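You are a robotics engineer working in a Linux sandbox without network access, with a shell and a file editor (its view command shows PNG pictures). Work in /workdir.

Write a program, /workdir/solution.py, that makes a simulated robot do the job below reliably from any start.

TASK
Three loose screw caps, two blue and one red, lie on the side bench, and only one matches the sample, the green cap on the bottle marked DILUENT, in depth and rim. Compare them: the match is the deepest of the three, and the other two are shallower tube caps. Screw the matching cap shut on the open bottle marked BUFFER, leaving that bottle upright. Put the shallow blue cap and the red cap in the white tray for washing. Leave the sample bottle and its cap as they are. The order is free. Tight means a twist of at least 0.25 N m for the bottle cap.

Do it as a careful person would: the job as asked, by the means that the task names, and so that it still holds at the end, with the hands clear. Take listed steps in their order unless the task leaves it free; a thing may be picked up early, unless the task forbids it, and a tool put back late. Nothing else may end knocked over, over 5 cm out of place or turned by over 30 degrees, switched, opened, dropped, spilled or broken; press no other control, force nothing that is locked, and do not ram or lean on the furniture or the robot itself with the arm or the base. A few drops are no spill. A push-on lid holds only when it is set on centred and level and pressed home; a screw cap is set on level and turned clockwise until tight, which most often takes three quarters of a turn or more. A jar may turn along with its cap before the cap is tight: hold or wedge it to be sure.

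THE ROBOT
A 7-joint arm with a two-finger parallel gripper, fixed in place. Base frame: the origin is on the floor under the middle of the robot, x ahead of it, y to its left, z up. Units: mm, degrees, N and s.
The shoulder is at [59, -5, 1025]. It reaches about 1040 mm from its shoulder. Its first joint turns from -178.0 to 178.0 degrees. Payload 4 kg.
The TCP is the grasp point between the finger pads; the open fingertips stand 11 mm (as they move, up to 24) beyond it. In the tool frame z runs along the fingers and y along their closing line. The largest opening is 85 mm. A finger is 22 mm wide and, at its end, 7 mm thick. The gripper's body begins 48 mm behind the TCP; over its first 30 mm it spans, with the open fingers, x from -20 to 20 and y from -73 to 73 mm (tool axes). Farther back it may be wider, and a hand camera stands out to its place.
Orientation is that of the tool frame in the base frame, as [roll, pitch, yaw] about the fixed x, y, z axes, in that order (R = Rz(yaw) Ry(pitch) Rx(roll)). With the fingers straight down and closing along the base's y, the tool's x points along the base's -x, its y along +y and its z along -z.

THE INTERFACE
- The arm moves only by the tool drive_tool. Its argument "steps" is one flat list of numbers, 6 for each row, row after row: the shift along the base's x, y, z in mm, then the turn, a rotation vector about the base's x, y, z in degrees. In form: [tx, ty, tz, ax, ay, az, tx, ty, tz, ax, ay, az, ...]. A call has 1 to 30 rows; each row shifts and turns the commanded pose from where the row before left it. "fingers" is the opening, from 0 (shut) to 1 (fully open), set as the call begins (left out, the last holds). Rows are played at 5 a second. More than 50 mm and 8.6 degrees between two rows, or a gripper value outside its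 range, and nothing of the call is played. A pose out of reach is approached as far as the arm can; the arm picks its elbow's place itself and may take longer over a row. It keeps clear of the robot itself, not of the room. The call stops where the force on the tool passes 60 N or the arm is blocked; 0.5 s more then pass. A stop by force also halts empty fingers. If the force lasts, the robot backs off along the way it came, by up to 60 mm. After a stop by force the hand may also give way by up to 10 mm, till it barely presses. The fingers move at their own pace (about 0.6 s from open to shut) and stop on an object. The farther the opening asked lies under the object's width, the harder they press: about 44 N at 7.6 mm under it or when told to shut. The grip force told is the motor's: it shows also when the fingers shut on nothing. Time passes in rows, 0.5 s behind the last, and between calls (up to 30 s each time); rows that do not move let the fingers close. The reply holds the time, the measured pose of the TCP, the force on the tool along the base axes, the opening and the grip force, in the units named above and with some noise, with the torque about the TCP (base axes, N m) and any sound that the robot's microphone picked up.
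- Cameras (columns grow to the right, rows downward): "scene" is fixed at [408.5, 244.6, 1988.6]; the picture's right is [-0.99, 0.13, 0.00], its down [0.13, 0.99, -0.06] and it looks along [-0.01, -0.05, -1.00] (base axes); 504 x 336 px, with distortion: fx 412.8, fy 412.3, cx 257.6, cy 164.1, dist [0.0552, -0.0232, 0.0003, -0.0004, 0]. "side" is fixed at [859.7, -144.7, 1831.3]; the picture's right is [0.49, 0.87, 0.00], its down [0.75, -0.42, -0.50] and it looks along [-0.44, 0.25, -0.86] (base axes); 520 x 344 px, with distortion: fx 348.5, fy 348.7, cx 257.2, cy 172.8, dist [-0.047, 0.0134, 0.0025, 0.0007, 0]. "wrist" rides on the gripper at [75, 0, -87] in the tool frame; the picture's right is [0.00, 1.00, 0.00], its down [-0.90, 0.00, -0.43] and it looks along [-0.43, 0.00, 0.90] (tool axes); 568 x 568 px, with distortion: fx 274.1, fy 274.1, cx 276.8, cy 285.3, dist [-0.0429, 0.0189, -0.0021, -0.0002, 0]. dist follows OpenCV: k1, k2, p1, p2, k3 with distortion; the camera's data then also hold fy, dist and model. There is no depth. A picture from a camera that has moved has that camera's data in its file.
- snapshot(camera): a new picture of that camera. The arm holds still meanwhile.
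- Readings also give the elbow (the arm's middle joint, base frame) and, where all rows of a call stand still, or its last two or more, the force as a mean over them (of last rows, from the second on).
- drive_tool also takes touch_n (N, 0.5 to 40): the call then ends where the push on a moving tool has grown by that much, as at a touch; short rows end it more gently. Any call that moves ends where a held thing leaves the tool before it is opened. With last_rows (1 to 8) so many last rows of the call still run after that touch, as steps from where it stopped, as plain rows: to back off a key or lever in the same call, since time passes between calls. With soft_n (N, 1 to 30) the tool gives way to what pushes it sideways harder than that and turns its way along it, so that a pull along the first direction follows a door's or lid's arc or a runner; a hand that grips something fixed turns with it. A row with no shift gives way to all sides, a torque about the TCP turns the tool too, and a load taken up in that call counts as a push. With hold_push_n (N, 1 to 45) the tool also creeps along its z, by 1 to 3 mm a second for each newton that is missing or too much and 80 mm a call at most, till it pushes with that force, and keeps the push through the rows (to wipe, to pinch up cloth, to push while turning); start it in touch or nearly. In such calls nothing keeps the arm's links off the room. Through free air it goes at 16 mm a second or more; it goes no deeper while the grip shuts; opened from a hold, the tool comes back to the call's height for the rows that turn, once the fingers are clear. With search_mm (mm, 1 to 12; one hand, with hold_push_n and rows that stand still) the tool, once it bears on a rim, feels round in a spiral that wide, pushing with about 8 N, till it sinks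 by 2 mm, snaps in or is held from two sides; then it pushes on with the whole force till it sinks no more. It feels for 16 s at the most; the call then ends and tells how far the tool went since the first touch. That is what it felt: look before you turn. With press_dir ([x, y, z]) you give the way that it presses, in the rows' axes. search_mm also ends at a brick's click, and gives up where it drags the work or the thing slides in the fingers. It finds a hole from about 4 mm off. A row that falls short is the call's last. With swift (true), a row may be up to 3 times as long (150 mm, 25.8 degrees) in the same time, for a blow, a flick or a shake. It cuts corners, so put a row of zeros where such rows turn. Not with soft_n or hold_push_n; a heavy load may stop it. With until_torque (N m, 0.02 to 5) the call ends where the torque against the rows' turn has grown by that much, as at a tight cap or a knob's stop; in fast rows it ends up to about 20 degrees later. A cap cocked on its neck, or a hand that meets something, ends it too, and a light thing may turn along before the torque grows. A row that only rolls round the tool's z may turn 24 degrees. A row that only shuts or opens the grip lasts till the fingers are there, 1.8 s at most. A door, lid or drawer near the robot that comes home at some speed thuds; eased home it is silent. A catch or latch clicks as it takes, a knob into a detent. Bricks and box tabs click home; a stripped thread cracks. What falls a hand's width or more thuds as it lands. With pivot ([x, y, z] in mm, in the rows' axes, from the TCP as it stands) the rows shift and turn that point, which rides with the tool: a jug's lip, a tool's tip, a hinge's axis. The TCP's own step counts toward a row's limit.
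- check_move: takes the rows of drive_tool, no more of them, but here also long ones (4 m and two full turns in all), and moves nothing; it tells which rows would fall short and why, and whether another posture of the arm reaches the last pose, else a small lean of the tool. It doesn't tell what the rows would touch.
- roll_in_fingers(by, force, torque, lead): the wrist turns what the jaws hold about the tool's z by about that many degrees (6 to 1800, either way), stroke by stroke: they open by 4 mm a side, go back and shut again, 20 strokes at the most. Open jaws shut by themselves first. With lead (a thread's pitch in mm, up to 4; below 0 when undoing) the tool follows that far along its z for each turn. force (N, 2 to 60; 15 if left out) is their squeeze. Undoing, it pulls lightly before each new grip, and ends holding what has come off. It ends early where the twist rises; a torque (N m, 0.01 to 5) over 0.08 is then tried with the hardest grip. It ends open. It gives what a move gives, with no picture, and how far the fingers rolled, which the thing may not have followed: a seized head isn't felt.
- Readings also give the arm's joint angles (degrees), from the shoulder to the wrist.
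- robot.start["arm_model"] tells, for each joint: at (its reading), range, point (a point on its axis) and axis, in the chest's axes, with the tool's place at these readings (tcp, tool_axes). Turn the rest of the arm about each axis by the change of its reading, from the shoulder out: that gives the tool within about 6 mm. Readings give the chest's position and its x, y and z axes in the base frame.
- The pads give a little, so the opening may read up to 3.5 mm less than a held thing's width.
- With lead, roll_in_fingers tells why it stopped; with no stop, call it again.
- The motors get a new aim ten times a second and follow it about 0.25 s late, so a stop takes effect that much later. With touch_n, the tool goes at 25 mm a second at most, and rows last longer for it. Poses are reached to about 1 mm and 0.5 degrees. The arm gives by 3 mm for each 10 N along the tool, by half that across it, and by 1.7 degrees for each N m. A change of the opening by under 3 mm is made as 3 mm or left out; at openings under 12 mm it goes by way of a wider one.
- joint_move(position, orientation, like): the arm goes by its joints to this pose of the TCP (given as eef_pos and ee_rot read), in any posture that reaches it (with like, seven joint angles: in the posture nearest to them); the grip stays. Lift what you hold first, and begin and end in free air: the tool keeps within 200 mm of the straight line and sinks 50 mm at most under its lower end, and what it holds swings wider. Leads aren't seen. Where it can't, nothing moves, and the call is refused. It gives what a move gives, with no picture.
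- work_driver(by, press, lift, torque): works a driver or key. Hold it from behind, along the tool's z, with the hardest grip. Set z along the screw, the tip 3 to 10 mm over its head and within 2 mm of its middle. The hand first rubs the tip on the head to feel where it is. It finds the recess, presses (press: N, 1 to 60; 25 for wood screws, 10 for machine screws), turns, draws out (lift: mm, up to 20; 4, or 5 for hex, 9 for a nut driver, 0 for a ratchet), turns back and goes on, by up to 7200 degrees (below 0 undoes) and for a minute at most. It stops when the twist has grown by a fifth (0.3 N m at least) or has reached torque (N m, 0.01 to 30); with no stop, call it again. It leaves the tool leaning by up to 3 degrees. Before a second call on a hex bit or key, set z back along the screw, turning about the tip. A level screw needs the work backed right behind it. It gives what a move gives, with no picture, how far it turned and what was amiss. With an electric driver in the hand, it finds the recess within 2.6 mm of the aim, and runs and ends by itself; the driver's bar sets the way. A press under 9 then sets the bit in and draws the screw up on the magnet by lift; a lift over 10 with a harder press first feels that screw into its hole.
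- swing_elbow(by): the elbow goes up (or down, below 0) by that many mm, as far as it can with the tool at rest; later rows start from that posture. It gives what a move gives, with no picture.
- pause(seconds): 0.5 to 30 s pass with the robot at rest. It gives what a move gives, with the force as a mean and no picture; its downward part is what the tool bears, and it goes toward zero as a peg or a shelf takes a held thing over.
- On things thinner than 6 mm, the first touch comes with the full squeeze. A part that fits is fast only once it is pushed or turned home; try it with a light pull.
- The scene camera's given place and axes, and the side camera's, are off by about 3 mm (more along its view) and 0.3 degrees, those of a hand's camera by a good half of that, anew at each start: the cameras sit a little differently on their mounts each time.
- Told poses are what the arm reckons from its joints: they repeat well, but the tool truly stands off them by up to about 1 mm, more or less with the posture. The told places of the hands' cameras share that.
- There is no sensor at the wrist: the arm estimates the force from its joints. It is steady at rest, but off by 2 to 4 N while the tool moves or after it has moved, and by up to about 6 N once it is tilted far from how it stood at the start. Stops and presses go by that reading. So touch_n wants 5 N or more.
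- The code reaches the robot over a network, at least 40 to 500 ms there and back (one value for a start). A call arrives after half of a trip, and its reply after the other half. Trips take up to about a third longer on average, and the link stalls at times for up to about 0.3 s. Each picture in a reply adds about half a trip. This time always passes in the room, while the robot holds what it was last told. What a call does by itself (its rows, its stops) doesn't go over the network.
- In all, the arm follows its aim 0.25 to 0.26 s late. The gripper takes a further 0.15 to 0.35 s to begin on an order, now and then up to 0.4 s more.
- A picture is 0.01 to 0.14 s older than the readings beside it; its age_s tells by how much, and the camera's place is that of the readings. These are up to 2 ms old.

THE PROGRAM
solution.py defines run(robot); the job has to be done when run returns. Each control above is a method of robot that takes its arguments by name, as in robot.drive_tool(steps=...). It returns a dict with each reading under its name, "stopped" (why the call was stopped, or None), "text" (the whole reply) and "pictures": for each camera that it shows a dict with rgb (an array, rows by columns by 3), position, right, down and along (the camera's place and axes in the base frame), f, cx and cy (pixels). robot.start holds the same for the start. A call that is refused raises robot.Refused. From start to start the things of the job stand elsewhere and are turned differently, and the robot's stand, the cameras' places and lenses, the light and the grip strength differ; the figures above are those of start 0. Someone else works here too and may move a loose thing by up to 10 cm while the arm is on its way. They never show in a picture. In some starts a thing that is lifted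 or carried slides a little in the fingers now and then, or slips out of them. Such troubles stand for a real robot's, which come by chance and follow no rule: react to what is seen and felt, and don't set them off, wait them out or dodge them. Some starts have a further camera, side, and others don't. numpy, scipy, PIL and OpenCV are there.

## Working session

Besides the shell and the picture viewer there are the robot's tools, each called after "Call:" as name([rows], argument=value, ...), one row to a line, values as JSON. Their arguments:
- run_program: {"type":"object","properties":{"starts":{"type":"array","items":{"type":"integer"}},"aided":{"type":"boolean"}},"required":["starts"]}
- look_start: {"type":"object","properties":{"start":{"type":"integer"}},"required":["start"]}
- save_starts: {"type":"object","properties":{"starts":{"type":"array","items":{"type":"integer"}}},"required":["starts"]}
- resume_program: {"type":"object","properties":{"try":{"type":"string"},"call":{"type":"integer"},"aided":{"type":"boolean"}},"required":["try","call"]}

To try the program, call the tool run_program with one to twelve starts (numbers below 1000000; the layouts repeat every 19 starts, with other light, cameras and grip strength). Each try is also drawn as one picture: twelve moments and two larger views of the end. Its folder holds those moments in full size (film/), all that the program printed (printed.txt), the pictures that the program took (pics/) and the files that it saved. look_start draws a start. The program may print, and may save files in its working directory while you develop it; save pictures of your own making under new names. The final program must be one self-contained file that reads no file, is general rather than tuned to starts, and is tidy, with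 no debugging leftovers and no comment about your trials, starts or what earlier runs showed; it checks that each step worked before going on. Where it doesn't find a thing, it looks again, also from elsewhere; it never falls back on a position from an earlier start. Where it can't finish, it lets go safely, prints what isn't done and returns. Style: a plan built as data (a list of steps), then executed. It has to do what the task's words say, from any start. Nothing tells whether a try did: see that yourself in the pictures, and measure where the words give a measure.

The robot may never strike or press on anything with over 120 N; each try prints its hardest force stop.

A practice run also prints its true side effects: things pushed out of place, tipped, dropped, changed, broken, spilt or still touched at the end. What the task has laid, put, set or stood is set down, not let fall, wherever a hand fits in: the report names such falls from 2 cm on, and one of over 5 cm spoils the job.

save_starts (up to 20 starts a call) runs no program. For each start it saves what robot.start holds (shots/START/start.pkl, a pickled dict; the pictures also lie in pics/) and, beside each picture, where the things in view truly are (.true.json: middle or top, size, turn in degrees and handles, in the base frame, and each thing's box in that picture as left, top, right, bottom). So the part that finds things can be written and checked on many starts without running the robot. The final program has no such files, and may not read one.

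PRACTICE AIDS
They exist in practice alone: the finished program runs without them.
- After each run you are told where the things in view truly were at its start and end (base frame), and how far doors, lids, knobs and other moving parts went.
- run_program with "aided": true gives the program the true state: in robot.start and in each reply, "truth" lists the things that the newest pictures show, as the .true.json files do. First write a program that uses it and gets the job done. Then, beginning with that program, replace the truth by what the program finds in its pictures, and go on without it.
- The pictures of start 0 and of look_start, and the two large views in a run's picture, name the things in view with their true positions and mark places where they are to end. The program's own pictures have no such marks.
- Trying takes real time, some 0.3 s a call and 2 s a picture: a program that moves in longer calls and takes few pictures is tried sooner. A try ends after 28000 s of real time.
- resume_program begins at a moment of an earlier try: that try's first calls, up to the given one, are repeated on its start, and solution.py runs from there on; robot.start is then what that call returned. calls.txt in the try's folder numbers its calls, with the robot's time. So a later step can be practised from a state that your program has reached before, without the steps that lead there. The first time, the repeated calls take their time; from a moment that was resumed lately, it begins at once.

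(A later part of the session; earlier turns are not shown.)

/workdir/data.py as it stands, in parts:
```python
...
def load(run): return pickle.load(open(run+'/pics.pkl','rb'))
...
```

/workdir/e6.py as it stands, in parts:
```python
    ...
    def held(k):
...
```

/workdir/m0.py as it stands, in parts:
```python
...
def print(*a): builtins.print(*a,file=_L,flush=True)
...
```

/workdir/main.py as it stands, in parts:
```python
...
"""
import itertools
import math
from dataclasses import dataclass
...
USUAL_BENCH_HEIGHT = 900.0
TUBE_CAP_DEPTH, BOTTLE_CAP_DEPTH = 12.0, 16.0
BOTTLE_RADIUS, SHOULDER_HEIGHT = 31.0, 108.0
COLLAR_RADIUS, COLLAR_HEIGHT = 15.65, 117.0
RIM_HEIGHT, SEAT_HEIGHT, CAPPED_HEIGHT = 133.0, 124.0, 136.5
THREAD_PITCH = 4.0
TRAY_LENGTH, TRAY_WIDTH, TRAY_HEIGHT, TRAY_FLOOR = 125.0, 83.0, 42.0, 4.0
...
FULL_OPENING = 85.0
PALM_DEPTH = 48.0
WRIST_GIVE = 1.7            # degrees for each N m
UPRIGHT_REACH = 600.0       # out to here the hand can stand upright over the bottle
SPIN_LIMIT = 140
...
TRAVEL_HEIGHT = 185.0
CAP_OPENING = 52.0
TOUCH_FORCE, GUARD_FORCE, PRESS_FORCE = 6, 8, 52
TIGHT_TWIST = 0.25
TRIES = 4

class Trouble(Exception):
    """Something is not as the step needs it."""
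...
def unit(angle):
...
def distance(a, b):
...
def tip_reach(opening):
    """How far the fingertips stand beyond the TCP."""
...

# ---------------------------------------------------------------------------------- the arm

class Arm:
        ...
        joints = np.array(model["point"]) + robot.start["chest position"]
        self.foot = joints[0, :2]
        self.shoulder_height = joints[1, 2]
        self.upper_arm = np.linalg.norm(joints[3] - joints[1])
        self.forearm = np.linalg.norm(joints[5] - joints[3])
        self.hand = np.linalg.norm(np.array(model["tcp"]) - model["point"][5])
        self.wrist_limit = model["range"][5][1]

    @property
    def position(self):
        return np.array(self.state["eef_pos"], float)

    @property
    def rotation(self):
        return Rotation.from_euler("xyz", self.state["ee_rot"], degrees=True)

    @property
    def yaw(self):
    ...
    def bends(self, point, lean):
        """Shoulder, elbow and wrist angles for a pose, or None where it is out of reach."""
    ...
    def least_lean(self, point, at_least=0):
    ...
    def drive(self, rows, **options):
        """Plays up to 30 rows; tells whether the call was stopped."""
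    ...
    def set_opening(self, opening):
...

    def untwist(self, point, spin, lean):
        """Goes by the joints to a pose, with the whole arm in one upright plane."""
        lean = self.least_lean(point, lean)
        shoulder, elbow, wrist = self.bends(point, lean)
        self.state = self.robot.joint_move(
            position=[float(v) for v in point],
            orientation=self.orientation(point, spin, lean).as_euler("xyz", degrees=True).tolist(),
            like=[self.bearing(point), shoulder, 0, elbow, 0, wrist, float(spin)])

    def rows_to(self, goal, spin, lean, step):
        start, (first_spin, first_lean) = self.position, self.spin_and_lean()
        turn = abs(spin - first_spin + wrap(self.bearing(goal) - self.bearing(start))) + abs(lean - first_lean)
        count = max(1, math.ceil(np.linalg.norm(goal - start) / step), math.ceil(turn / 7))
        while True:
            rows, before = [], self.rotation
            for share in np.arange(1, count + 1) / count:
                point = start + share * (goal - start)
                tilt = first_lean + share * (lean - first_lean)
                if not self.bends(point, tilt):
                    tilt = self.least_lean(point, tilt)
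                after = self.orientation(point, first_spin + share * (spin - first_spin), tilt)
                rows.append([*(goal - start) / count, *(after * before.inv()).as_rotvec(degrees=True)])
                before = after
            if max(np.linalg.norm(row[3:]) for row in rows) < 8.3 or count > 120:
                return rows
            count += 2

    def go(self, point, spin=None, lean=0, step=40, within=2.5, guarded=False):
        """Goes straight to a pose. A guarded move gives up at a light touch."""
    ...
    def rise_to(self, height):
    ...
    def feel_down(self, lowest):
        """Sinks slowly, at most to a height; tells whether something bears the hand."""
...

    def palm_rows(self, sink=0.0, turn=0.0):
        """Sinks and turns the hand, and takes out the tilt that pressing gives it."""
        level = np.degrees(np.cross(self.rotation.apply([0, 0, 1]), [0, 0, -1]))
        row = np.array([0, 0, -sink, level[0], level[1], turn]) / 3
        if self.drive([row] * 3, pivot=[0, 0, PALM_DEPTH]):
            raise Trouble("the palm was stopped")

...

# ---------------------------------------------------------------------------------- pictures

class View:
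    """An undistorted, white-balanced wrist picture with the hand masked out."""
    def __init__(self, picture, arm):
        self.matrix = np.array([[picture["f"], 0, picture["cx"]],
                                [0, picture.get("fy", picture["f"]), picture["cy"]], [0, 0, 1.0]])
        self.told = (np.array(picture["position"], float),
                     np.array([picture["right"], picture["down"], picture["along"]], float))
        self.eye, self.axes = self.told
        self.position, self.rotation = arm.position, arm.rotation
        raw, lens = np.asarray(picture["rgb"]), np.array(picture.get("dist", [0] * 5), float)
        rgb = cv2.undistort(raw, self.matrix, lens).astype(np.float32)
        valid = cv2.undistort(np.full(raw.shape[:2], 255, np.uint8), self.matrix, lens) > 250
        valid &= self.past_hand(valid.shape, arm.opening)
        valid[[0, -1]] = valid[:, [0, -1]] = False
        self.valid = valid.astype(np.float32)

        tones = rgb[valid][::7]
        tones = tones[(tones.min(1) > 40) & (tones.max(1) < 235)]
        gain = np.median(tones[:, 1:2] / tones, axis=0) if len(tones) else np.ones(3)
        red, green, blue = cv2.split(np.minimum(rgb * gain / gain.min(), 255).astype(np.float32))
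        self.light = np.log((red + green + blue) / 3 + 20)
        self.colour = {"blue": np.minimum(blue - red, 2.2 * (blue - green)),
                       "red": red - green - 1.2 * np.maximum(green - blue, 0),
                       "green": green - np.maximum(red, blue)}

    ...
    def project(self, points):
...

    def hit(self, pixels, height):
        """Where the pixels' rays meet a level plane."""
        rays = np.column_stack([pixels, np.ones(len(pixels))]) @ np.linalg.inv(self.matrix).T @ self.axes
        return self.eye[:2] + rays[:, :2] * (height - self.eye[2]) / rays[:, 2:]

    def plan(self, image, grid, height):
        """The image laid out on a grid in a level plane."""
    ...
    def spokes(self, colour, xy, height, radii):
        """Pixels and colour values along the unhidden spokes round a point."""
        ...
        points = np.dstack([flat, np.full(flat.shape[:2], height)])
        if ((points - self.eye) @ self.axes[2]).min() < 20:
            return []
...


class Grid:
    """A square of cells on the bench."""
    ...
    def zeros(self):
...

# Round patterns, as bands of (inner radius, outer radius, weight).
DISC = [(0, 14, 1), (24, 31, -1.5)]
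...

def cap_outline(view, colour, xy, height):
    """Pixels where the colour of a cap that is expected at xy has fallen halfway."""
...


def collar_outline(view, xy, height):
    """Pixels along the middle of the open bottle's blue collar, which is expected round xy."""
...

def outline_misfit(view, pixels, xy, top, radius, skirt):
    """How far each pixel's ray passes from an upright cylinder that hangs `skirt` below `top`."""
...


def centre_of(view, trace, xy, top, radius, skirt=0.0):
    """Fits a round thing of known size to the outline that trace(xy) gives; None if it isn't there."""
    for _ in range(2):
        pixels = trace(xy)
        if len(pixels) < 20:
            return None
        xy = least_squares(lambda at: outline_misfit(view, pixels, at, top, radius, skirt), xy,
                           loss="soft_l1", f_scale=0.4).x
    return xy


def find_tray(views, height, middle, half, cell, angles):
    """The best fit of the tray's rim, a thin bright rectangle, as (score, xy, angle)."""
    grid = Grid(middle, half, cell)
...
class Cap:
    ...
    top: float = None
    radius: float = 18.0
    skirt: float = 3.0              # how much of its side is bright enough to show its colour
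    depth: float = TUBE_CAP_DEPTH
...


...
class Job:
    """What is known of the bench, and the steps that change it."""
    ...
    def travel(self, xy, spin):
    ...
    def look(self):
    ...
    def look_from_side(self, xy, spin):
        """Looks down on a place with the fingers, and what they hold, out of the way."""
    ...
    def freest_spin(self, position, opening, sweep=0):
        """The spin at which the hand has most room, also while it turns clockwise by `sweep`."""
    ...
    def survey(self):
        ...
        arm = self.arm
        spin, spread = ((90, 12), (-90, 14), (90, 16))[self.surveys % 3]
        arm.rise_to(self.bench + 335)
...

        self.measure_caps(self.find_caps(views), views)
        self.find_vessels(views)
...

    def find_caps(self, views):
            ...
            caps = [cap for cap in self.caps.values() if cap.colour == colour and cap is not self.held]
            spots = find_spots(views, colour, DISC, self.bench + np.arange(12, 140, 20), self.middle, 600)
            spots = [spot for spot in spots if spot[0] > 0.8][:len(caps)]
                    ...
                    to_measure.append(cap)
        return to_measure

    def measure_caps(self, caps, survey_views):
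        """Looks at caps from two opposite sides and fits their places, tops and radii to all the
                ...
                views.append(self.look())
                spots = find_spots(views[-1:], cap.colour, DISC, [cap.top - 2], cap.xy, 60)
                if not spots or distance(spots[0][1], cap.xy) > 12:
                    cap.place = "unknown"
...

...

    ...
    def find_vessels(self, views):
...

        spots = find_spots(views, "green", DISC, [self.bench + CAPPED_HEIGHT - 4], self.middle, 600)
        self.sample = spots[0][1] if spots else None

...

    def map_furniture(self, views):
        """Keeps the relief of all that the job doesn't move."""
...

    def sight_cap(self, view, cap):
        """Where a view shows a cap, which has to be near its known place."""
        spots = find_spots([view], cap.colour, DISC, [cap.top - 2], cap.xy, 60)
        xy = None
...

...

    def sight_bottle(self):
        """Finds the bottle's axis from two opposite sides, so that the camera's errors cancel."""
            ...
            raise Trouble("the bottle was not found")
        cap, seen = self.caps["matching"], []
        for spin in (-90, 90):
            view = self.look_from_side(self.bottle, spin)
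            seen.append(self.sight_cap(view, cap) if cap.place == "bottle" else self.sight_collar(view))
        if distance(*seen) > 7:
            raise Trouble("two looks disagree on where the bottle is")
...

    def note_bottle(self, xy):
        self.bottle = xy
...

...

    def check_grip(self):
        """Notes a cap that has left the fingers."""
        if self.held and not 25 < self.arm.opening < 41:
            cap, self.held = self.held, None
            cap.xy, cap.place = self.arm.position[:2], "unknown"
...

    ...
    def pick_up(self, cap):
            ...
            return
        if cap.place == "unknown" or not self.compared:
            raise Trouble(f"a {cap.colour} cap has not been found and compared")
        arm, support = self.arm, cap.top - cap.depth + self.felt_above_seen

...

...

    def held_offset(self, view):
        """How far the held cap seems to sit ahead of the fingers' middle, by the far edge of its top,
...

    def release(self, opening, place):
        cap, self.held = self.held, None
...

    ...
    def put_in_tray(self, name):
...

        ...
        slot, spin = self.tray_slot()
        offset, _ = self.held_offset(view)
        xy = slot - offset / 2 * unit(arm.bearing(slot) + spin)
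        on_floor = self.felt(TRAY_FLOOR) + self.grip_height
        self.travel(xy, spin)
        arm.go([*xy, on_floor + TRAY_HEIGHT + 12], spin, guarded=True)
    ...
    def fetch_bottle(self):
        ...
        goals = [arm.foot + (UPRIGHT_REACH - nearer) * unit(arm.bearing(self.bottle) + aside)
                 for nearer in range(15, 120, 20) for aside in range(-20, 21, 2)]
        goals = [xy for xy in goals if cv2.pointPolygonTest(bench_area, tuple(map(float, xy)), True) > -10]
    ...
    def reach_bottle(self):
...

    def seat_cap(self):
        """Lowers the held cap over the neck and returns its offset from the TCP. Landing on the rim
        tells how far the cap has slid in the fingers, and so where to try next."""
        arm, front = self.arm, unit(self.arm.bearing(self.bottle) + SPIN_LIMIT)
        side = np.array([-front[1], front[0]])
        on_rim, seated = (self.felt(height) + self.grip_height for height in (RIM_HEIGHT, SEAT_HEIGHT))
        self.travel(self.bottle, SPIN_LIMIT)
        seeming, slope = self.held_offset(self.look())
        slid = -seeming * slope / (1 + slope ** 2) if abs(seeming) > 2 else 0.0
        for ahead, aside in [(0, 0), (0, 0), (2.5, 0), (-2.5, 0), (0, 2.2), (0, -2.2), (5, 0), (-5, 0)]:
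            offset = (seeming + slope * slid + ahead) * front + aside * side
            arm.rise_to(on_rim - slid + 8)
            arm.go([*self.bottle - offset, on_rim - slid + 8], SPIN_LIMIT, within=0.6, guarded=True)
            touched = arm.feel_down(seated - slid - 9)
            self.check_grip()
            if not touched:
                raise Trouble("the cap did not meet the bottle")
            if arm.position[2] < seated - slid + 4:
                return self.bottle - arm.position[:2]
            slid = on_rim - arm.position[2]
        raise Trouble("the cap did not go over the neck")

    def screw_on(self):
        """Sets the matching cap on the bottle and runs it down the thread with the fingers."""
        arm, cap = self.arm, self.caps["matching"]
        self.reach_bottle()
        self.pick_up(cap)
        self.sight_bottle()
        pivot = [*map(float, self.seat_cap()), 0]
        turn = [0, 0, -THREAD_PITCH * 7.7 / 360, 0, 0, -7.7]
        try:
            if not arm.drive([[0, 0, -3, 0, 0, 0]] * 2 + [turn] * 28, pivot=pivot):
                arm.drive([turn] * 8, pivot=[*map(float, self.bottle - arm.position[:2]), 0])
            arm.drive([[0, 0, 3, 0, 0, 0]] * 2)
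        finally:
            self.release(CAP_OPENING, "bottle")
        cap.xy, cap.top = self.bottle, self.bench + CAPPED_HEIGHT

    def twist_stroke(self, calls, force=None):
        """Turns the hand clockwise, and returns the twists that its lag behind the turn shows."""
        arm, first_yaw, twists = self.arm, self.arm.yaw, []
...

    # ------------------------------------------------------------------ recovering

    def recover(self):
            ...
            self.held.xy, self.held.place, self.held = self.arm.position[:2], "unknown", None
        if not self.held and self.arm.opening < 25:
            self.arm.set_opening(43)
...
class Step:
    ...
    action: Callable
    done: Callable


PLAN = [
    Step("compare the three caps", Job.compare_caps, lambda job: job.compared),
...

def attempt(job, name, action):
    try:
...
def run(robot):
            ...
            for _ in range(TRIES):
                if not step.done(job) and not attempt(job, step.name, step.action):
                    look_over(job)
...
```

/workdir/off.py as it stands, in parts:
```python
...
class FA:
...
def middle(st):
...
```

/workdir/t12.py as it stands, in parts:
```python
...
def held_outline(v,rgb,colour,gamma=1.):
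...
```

View /workdir/v/c.png

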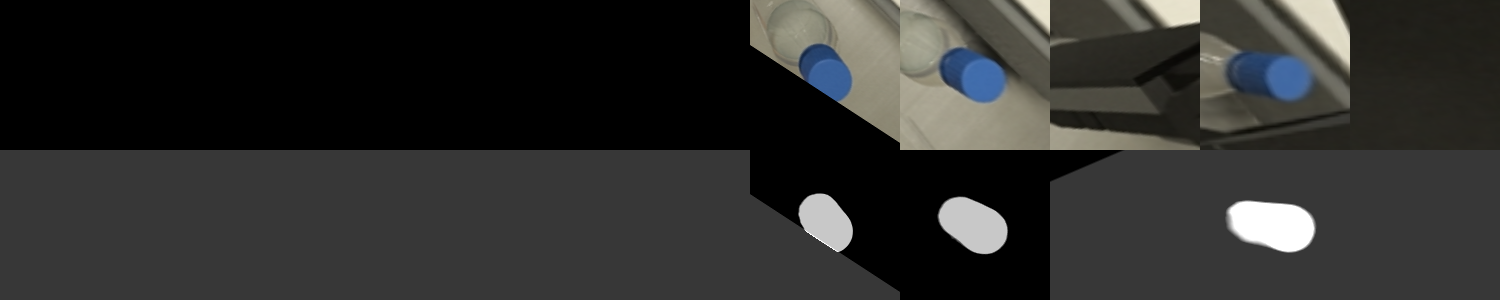

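```bash
cd /workdir; cat > ed.py <<'EOF'
import re
def sub(old,new,f='main.py'):
    s=open(f).read(); assert s.count(old)==1,(s.count(old),old[:60]); open(f,'w').write(s.replace(old,new))
def between(start,end,new,f='main.py'):
    s=open(f).read(); assert s.count(start)==1,(s.count(start),start); i=s.index(start); j=s.index(end,i+len(start)); open(f,'w').write(s[:i]+new+s[j:])
EOF
cat > p1.py <<'EOF'
from ed import *
sub('''TUBE_CAP_DEPTH, BOTTLE_CAP_DEPTH = 12.0, 16.0
''','''TUBE_CAP_DEPTH, BOTTLE_CAP_DEPTH = 12.0, 16.0
TUBE_CAP_RADIUS, BOTTLE_CAP_RADIUS = 18.0, 17.25
''')
sub('''WRIST_GIVE = 1.7            # degrees for each N m
UPRIGHT_REACH = 600.0 ''','''UPRIGHT_REACH = 610.0 ''')
sub('TOUCH_FORCE, GUARD_FORCE, PRESS_FORCE = 6, 8, 52','TOUCH_FORCE, GUARD_FORCE, SEAT_FORCE, PRESS_FORCE = 6, 8, 9, 52')
between('''    @property
    def yaw(self):''','''    @property
    def opening''','')
between('    def untwist(self','    def rows_to','''    def untwist(self, point, spin, lean):
        """Goes by the joints to a pose, with the whole arm in one upright plane, if there is a way."""
        lean = self.least_lean(point, lean)
        shoulder, elbow, wrist = self.bends(point, lean)
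        with contextlib.suppress(self.robot.Refused):
            self.state = self.robot.joint_move(
                position=[float(v) for v in point],
                orientation=self.orientation(point, spin, lean).as_euler("xyz", degrees=True).tolist(),
                like=[self.bearing(point), shoulder, 0, elbow, 0, wrist, float(spin)])

''')
sub('import itertools\n','import contextlib\nimport itertools\n')
between('    def palm_rows(self','\n# ------------------------------------------------------------------------'+'---------- pictures','''    def press_rows(self, force, turn=0.0):
        """A short move toward pushing down with a force, turning meanwhile. It gives way sideways
        and takes out the tilt that pushing gives the hand."""
        felt = np.array(self.state["ft_force"])
        sink = np.clip(0.45 * (force - felt[2]), -10, 10) * (0.5 if turn else 1)
        aside = 0.12 * felt[:2] * (felt[2] > 20)
        level = np.degrees(np.cross(self.rotation.apply([0, 0, 1]), [0, 0, -1]))
        if self.drive([np.array([*aside, -sink, *level[:2], turn]) / 3] * 3, pivot=[0, 0, PALM_DEPTH]):
            raise Trouble("a push was stopped")

    def push(self, force):
        for _ in range(8):
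            if abs(self.state["ft_force"][2] - force) < 2.5:
                return
            self.press_rows(force)

    def twist(self, force=None):
        """Turns the hand clockwise by one stroke, pushing if told; returns the mean opposing torque."""
        torques = []
        for _ in range(STROKE // 9):
            self.press_rows(force or self.state["ft_force"][2], turn=-9)
            torques.append(self.state["moment"][2])
        return float(np.mean(torques[2:]))

''')
sub('TIGHT_TWIST = 0.25\n','STROKE = 72\nTIGHT_TWIST = 0.25\n')
sub('''        red, green, blue = cv2.split(np.minimum(rgb * gain / gain.min(), 255).astype(np.float32))
''','''        self.rgb = np.minimum(rgb * gain / gain.min(), 255).astype(np.float32)
        red, green, blue = cv2.split(self.rgb)
''')
between('# Round patterns, as bands','def cap_outline','''# Round patterns: the least colour that counts, and bands of (inner radius, outer radius, weight).
DISC = 20, [(0, 14, 1), (24, 31, -1.5)]
RING = 12, [(0, 9, -0.7), (14.3, 16.9, 1), (22, 26, -0.7)]


def find_spots(views, colour, pattern, heights, middle, half, count=1, least_score=0.12):
    """Places (xy, height) where the views agree on a coloured pattern, best first. Each one found
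    is wiped from the pictures, so that it isn't found again at another height."""
    grid, (threshold, bands) = Grid(middle, half, 2.5), pattern
    size = int(bands[-1][1] / grid.cell) + 1
    radii = np.hypot(*np.mgrid[-size:size + 1, -size:size + 1]) * grid.cell
    bands = [((radii >= inner) & (radii <= outer), weight) for inner, outer, weight in bands]
    kernel = sum(weight * band / band.sum() for band, weight in bands).astype(np.float32)
    masks = [np.clip((view.colour[colour] - threshold) / threshold, 0, 1) for view in views]

    def scores_at(height):
        score = grid.zeros()
        for view, mask in zip(views, masks):
            seen = cv2.erode(view.plan(view.valid, grid, height), np.ones((15, 15)), borderValue=0) > 0.5
            fit = cv2.dilate(cv2.filter2D(view.plan(mask, grid, height), -1, kernel), np.ones((3, 3)))
            score += seen * np.maximum(fit - 0.45, -0.08)
        return cv2.GaussianBlur(score, (0, 0), 0.8)

    spots = []
    while len(spots) < count:
        scores = np.array([scores_at(height) for height in heights])
        level, row, column = np.unravel_index(scores.argmax(), scores.shape)
        if scores[level, row, column] < least_score:
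            break
        xy, height = grid.xy((column, row)), heights[level]
        spots.append((xy, height))
        outline = np.array([[*xy + 25 * unit(angle), height + up] for angle in range(0, 360, 30) for up in (-14, 8)])
        for view, mask in zip(views, masks):
            if view.faces(outline):
                cv2.fillConvexPoly(mask, cv2.convexHull(view.project(outline).astype(np.int32)), 0)
    return spots


''')
sub('''    def hit(self, pixels, height):''','''    def faces(self, points):
        return ((points - self.eye) @ self.axes[2]).min() > 20

    def hit(self, pixels, height):''')
sub('if ((points - self.eye) @ self.axes[2]).min() < 20:','if not self.faces(points):')
sub('''def outline_misfit(''','''def held_outline(view, colour):
    """Pixels on the near and the far edge of the cap between the fingers."""
    column, row = view.project(view.position + view.rotation.apply([0, 0, 14])).astype(int)
    tint = cv2.GaussianBlur(view.colour[colour] / np.exp(view.light), (0, 0), 1.2)
    outline = []
    for at, way in itertools.product(range(column - 15, column + 16, 2), (-1, 1)):
        rows = row + way * np.arange(90)
        faded = np.flatnonzero(tint[rows, at] < 0.17)
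        if len(faded) and 8 < faded[0] < 80:
            rows = rows[faded[0] - 6:faded[0] + 6]
            light = view.rgb[rows, at] ** 2.2
            inside, outside = light[:3].mean(0), light[-3:].mean(0)
            cover = (light[3:-3] - outside) @ (inside - outside) / (((inside - outside) ** 2).sum() + 1)
            outline.append([at, rows[0] + way * (np.clip(cover, 0, 1).sum() + 2.5)])
    return np.reshape(outline, (-1, 2))


def outline_misfit(''')
between('def centre_of(','def find_tray','''def centre_of(view, trace, xy, top, radius, skirt=0.0):
    """Fits a round thing of known size to the outline that trace(xy) gives; None if it isn't there."""
    for least in (15, 20, 28):
        pixels = trace(xy)
        if len(pixels) < least:
            return None
        fit = least_squares(lambda at: outline_misfit(view, pixels, at, top, radius, skirt), xy,
                            loss="soft_l1", f_scale=0.4)
        xy = fit.x
    return xy if np.median(np.abs(fit.fun)) < 1.5 else None


''')
sub('    radius: float = 18.0\n','    radius: float = TUBE_CAP_RADIUS\n')
between('''        spin, spread = ((90, 12)''','''        self.measure_caps(self.find_caps''','''        spin, spread = ((90, 8.5), (-90, 8.5), (90, 10.5), (-90, 10.5))[self.surveys % 4]
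        arm.rise_to(self.bench + 335)
        if not self.surveys:
            arm.untwist([*arm.foot + 440 * unit(arm.bearing(arm.position)), self.bench + 345], spin, 8)
        self.surveys += 1
        views = []
        for index in range(14):
            radius, height, lean = ((440, 345, 8), (520, 335, 16))[index % 2]
            bearing = arm.bearing(self.middle) + spread * (index - 6.5)
            arm.go([*arm.foot + radius * unit(bearing), self.bench + height], spin, lean)
            views.append(self.look())

''')
between('''            spots = find_spots(views, colour, DISC, self.bench + np.arange''','''        return to_measure''','''            heights = self.bench + np.arange(12, 140, 20)
            spots = find_spots(views, colour, DISC, heights, self.middle, 600, len(caps), least_score=0.8)
            order = min(itertools.permutations(caps, len(spots)),
                        key=lambda order: sum(distance(cap.xy, xy) for cap, (xy, _) in zip(order, spots)
                                              if cap.xy is not None))
            for cap in caps:
                if cap not in order and cap.place != "bottle":
                    cap.place = "unknown"
            for cap, (xy, height) in zip(order, spots):
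                if cap.place == "bottle" and height > self.bench + 85:
                    spots = find_spots(views, colour, DISC, [cap.top - 2], xy, 80)
                    self.note_bottle(spots[0][0] if spots else xy)
                elif self.compared and cap.place in ("bench", "tray") and distance(cap.xy, xy) < 8:
                    cap.place = "bench"
                else:
                    cap.xy, cap.top, cap.place = xy, height + 2, "bench"
                    to_measure.append(cap)
''')
sub('''                spots = find_spots(views[-1:], cap.colour, DISC, [cap.top - 2], cap.xy, 60)
                if not spots or distance(spots[0][1], cap.xy) > 12:''','''                spots = find_spots(views[-1:], cap.colour, DISC, [cap.top - 2], cap.xy, 50)
                if not spots or distance(spots[0][0], cap.xy) > 12:''')
between('''        self.sample = spots[0][1]''','    def map_furniture','''        self.sample = spots[0][0] if spots else None

        if self.caps["matching"].place != "bottle":
            spots = find_spots(views, "blue", RING, [self.bench + COLLAR_HEIGHT], self.middle, 600)
            self.bottle = spots[0][0] if spots else None
            self.tight = False

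''')
between('''        spots = find_spots([view], cap.colour, DISC''','    def sight_bottle','''        spots = find_spots([view], cap.colour, DISC, [cap.top - 2], cap.xy, 50)
        xy = None
        if spots and distance(spots[0][0], cap.xy) < 15:
            xy = centre_of(view, lambda at: cap_outline(view, cap.colour, at, cap.top - 2),
                           spots[0][0], cap.top, cap.radius, cap.skirt)
        if xy is None:
            raise Trouble(f"a {cap.colour} cap is not where it should be")
        return xy

    def sight_collar(self, view):
        height = self.bench + COLLAR_HEIGHT
        xy = centre_of(view, lambda at: collar_outline(view, at, height), self.bottle, height, COLLAR_RADIUS)
        if xy is None:
            raise Trouble("the open bottle is not where it should be")
        return xy

''')
between('''        cap, seen = self.caps["matching"], []''','    def note_bottle','''        cap, views, seen = self.caps["matching"], [], []
        for spin in (-90, 90):
            views.append(self.look_from_side(self.bottle, spin))
            seen.append(self.sight_cap(views[-1], cap) if cap.place == "bottle" else self.sight_collar(views[-1]))
        if distance(*seen) > 7:
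            raise Trouble("two looks disagree on where the bottle is")
        self.note_bottle(np.mean(seen, axis=0))

''')
sub('''        cap, views, seen = self.caps["matching"], [], []
        for spin in (-90, 90):
            views.append(self.look_from_side(self.bottle, spin))
            seen.append(self.sight_cap(views[-1], cap) if cap.place == "bottle" else self.sight_collar(views[-1]))
''','''        cap, seen = self.caps["matching"], []
        for spin in (-90, 90):
            view = self.look_from_side(self.bottle, spin)
            seen.append(self.sight_cap(view, cap) if cap.place == "bottle" else self.sight_collar(view))
''')
between('    def held_offset(self, view):','    def release(','''    def sight_held(self, view):
        """How far the held cap sits ahead of the fingers' middle, and how far it has slid up."""
        cap, front = self.held, view.rotation.apply([1, 0, 0])[:2]
        radius = BOTTLE_CAP_RADIUS if cap.depth == BOTTLE_CAP_DEPTH else TUBE_CAP_RADIUS
        top = view.position[2] - self.grip_height + cap.depth - self.felt_above_seen
        pixels = held_outline(view, cap.colour)
        if len(pixels) < 20:
            return 0.0, 0.0
        ahead, slid = least_squares(
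            lambda at: outline_misfit(view, pixels, view.position[:2] + at[0] * front, top + at[1], radius, cap.depth),
            [0.0, 0.0], loss="soft_l1", f_scale=0.3, bounds=(-14, 14)).x
        sure = ahead ** 2 / (ahead ** 2 + 1.5 ** 2)     # a small offset is mostly the picture's error
        return sure * ahead, slid - (1 - sure) * ahead

''')
sub('''        offset, _ = self.held_offset(view)
        xy = slot - offset / 2 * unit(arm.bearing(slot) + spin)
        on_floor = self.felt(TRAY_FLOOR) + self.grip_height
''','''        ahead, slid = self.sight_held(view)
        xy = slot - ahead * unit(arm.bearing(slot) + spin)
        on_floor = self.felt(TRAY_FLOOR) + max(self.grip_height - slid, tip_reach(arm.opening))
''')
sub('for nearer in range(15, 120, 20)','for nearer in range(25, 130, 20)')
between('    def seat_cap(self):','    # ------------------------------------------------------------------ recovering','''    def seat_cap(self):
        """Lowers the held cap over the neck, trying round about while it lands on the rim.
        Returns the cap's offset from the TCP."""
        arm, front = self.arm, unit(self.arm.bearing(self.bottle) + SPIN_LIMIT)
        side = np.array([-front[1], front[0]])
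        view = self.look_from_side(self.bottle, SPIN_LIMIT)
        self.sight_collar(view)
        ahead, slid = self.sight_held(view)
        on_rim, seated = (self.felt(height) + self.grip_height - slid for height in (RIM_HEIGHT, SEAT_HEIGHT))
        self.travel(self.bottle, SPIN_LIMIT)
        for forward, aside in [(0, 0), (2.5, 0), (-2.5, 0), (0, 2.2), (0, -2.2), (5, 0), (-5, 0)]:
            arm.rise_to(on_rim + 10)
            arm.go([*self.bottle - (ahead + forward) * front - aside * side, on_rim + 10], SPIN_LIMIT,
                   within=0.6, guarded=True)
            touched = arm.feel_down(seated - 11)
            self.check_grip()
            if not touched:
                raise Trouble("the cap did not meet the bottle")
            if arm.position[2] < (seated + on_rim) / 2:
                return ahead * front
        raise Trouble("the cap did not go over the neck")

    def screw_on(self):
        """Sets the matching cap on the bottle and runs it down the thread with the fingers."""
        arm, cap = self.arm, self.caps["matching"]
        self.reach_bottle()
        self.pick_up(cap)
        self.sight_bottle()
        offset = self.seat_cap()
        axis, turn = arm.position[:2] + offset, [0, 0, -THREAD_PITCH * 7.7 / 360, 0, 0, -7.7]
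        try:
            for _ in range(4):
                arm.push(SEAT_FORCE)
                if arm.drive([turn] * 9, pivot=[*map(float, axis - arm.position[:2]), 0]):
                    break
            arm.push(0)
        finally:
            self.release(CAP_OPENING, "bottle")
            cap.xy, cap.top = self.bottle, self.bench + CAPPED_HEIGHT

    def palm_stroke(self):
        """Twists the cap once under the palm. The push wedges the bottle against the bench, so that
        it turns along only once the cap is tight. Returns the twist, and whether the cap is down."""
        arm, on_cap = self.arm, self.felt(CAPPED_HEIGHT) - PALM_DEPTH
        self.sight_bottle()
        arm.set_opening(FULL_OPENING)
        spin = self.freest_spin(np.array([*self.bottle, on_cap]), FULL_OPENING, sweep=STROKE)
        self.travel(self.bottle, spin)
        idle = arm.twist()
        self.travel(self.bottle, spin)
        arm.go([*self.bottle, on_cap + 16], spin, within=1.0, guarded=True)
        if not arm.feel_down(on_cap - 6) or arm.position[2] > on_cap + 7:
            raise Trouble("the palm did not come down on a seated cap")
        try:
            arm.push(PRESS_FORCE)
            return arm.twist(PRESS_FORCE) - idle, arm.position[2] < on_cap + 2
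        finally:
            arm.push(0)
            arm.go([*arm.position[:2], on_cap + 16], step=10)
            arm.rise_to(self.felt(TRAVEL_HEIGHT))

    def tighten(self):
        self.reach_bottle()
        for _ in range(6):
            twist, down = self.palm_stroke()
            if down and twist >= TIGHT_TWIST:
                print(f"The cap took a twist of about {twist:.2f} N m.")
                self.tight = True
                return
        raise Trouble("the cap does not come down and tight")

''')
sub('''    done: Callable

''','''    done: Callable
    ready: Callable = lambda job: job.compared

''')
between('PLAN = [','def attempt','''def placed(name, place):
    return lambda job: job.caps[name].place == place


PLAN = [
    Step("compare the three caps", Job.compare_caps, done=lambda job: job.compared, ready=lambda job: True),
    Step("put the red cap in the tray", lambda job: job.put_in_tray("red"), done=placed("red", "tray")),
    Step("put the shallow blue cap in the tray", lambda job: job.put_in_tray("shallow"), done=placed("shallow", "tray")),
    Step("screw the matching cap on the bottle", Job.screw_on, done=placed("matching", "bottle")),
    Step("tighten the cap", Job.tighten, done=lambda job: job.tight, ready=placed("matching", "bottle")),
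    Step("stand the bottle back in its place", Job.return_bottle, done=lambda job: job.bottle_home is None),
]


''')
sub('if not step.done(job) and not attempt','if step.ready(job) and not step.done(job) and not attempt')
sub('''        if cap.place == "unknown" or not self.compared:
            raise Trouble(f"a {cap.colour} cap has not been found and compared")''','''        if cap.place == "unknown":
            raise Trouble(f"a {cap.colour} cap was not found")''')
sub('''    def check_grip(self):''','''    def check_grip(self):''')
between('''        if self.held and not 25 < self.arm.opening < 41:
            self.held.xy''','''        if not self.held and self.arm.opening < 25:''','''        with contextlib.suppress(Trouble):
            self.check_grip()
''')
EOF
python p1.py && sed -i 's/self.look=lambda/self.look=lambda/' t10.py && python t10.py | cut -c1-200; cat > t14.py <<'EOF'
from off import *
import data
for run in data.RUNS:
    P=data.load(run); V=[m.View(p['pic'],FA(dict(eef_pos=p['pos'],ee_rot=p['rot'],grip_width=p['w']))) for p in P if p['tag']=='survey']
    st=dict(pictures=dict(scene=[p for p in P if p['cam']=='scene'][0]['pic']))
    def sc(col,pat,hs,k):
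        return [max([0]+[t for t in (.12,.25,.5,.8,1.2,1.6) if len(m.find_spots(V,col,pat,hs,middle(st),600,n,t))==n]) for n in k]
    print(run,'ring',sc('blue',m.RING,[1017],(1,2)))
EOF
python t14.py
```

```text
019_start17 bench 897.9 r[0.3 0.4] 12.5 r17.9 s3.5 s[0.7 0.3] 11.7 r18.1 s1.2 m[0.3 0.3] 15.8 r17.4 s0.3 B [ 0.5 -0.1] T [ 1.1 -1.1] S [-8.  -1.6] 5645 [3.4 1.  2.6 1.7]
019_start3 bench 897.2 r[ 0.4 -0. ] 12.4 r18.0 s2.9 s[ 0.2 -0.5] 11.4 r18.2 s0.5 m[0.1 0.3] 16.2 r17.4 s0.8 B [1.2 0.7] T [ 0.1 -1.4] S [ 1.7 -6.3] 6062 [3.8 1.7 3.1 1.8]
019_start6 bench 899.9 r[0.7 1.5] 12.5 r18.0 s4.1 s[0.8 1.3] 11.7 r18.0 s1.8 m[1.5 0.8] 15.8 r17.4 s1.0 B [0.8 0.4] T [1.4 0.5] S False 4650 [3.7 1.3 3.4 1.7]
020_start19 bench 900.7 r[-0.9  0.5] 12.5 r17.9 s4.6 s[-0.8  0.3] 12.0 r18.2 s2.4 m[-1.   0.8] 15.5 r17.5 s0.8 B [ 0.6 -1. ] T [-1.5 -1.1] S [-2.9  1.5] 5075 [4.  1.7 3.7 1.7]
020_start20 bench 902.3 r[-0.8 -0.6] 12.4 r17.9 s3.3 s[-0.9 -0.6] 12.3 r18.0 s1.5 m[ 0.4 -0.2] 15.3 r17.3 s0.0 B [ 1.  -1.4] T [ 0.7 -1.8] S [-4.  -0.9] 6341 [3.1 2.1 2.5 1.5]
020_start21 bench 900.1 r[0.3 0.8] 12.4 r18.0 s3.9 s[0.5 0.6] 11.8 r18.2 s2.0 m[0.2 0.9] 15.8 r17.3 s1.3 B [0.1 1.4] T [ 0.5 -1.3] S [-1.4  1.4] 5131 [3.3 0.9 2.8 1.6]
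020_start23 bench 899.1 r[ 0.9 -0.7] 12.5 r18.0 s3.3 s[ 0.7 -1.2] 11.6 r18.2 s1.1 m[ 0.6 -0.1] 15.9 r17.5 s0.3 B [0.2 1.1] T [ 1.2 -0.7] S [ 4.7 -2.9] 4749 [3.  1.  3.3 1.9]
020_start24 bench 901.7 r[-1.2 -0.6] 12.1 r18.0 s4.3 s[-1.2 -0.8] 12.0 r18.0 s2.8 m[-1.2 -0.3] 16.0 r17.2 s2.6 B [-1.2 -0.5] T [-1.  -1.1] S [-3.7 -0.5] 5465 [3.7 1.1 3.3 1.7]
020_start26 bench 899.4 r[0.3 1.1] 12.7 r18.0 s3.5 s[0.3 0.7] 11.5 r18.3 s0.6 m[1.1 0.5] 15.7 r17.5 s0.0 B [1.3 2.3] T [0.9 0.2] S [-1.2 -0.2] 6939 [3.8 2.9 3.5 1.8]
020_start27 bench 902.1 r[-1.  -0.8] 12.1 r18.0 s3.1 s[-0.8 -0.9] 12.2 r18.0 s1.5 m[-1.  -0.4] 15.8 r17.2 s0.8 B [-1.6  1.2] T [-0.5 -1.1] S [-4.1 -1.3] 5013 [3.9 1.3 3.7 1.9]
020_start28 bench 899.4 r[-1.2 -0.1] 12.5 r18.0 s3.5 s[-1.3  0.8] 11.6 r18.3 s0.9 m[-0.2  0.2] 16.0 r17.4 s0.6 B [ 1.9 -2.2] T [-0.3 -1.2] S [-3.1  1.3] 6230 [3.6 1.6 3.5 1.7]
runs/019_start17 ring [0.8, 0]
runs/019_start3 ring [0.5, 0]
runs/019_start6 ring [0.8, 0]
runs/020_start19 ring [0.5, 0]
runs/020_start20 ring [0.8, 0]
runs/020_start21 ring [1.2, 0]
runs/020_start23 ring [0.8, 0]
runs/020_start24 ring [0.8, 0]
runs/020_start26 ring [1.6, 0]
runs/020_start27 ring [0.8, 0]
runs/020_start28 ring [0.5, 0]
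```

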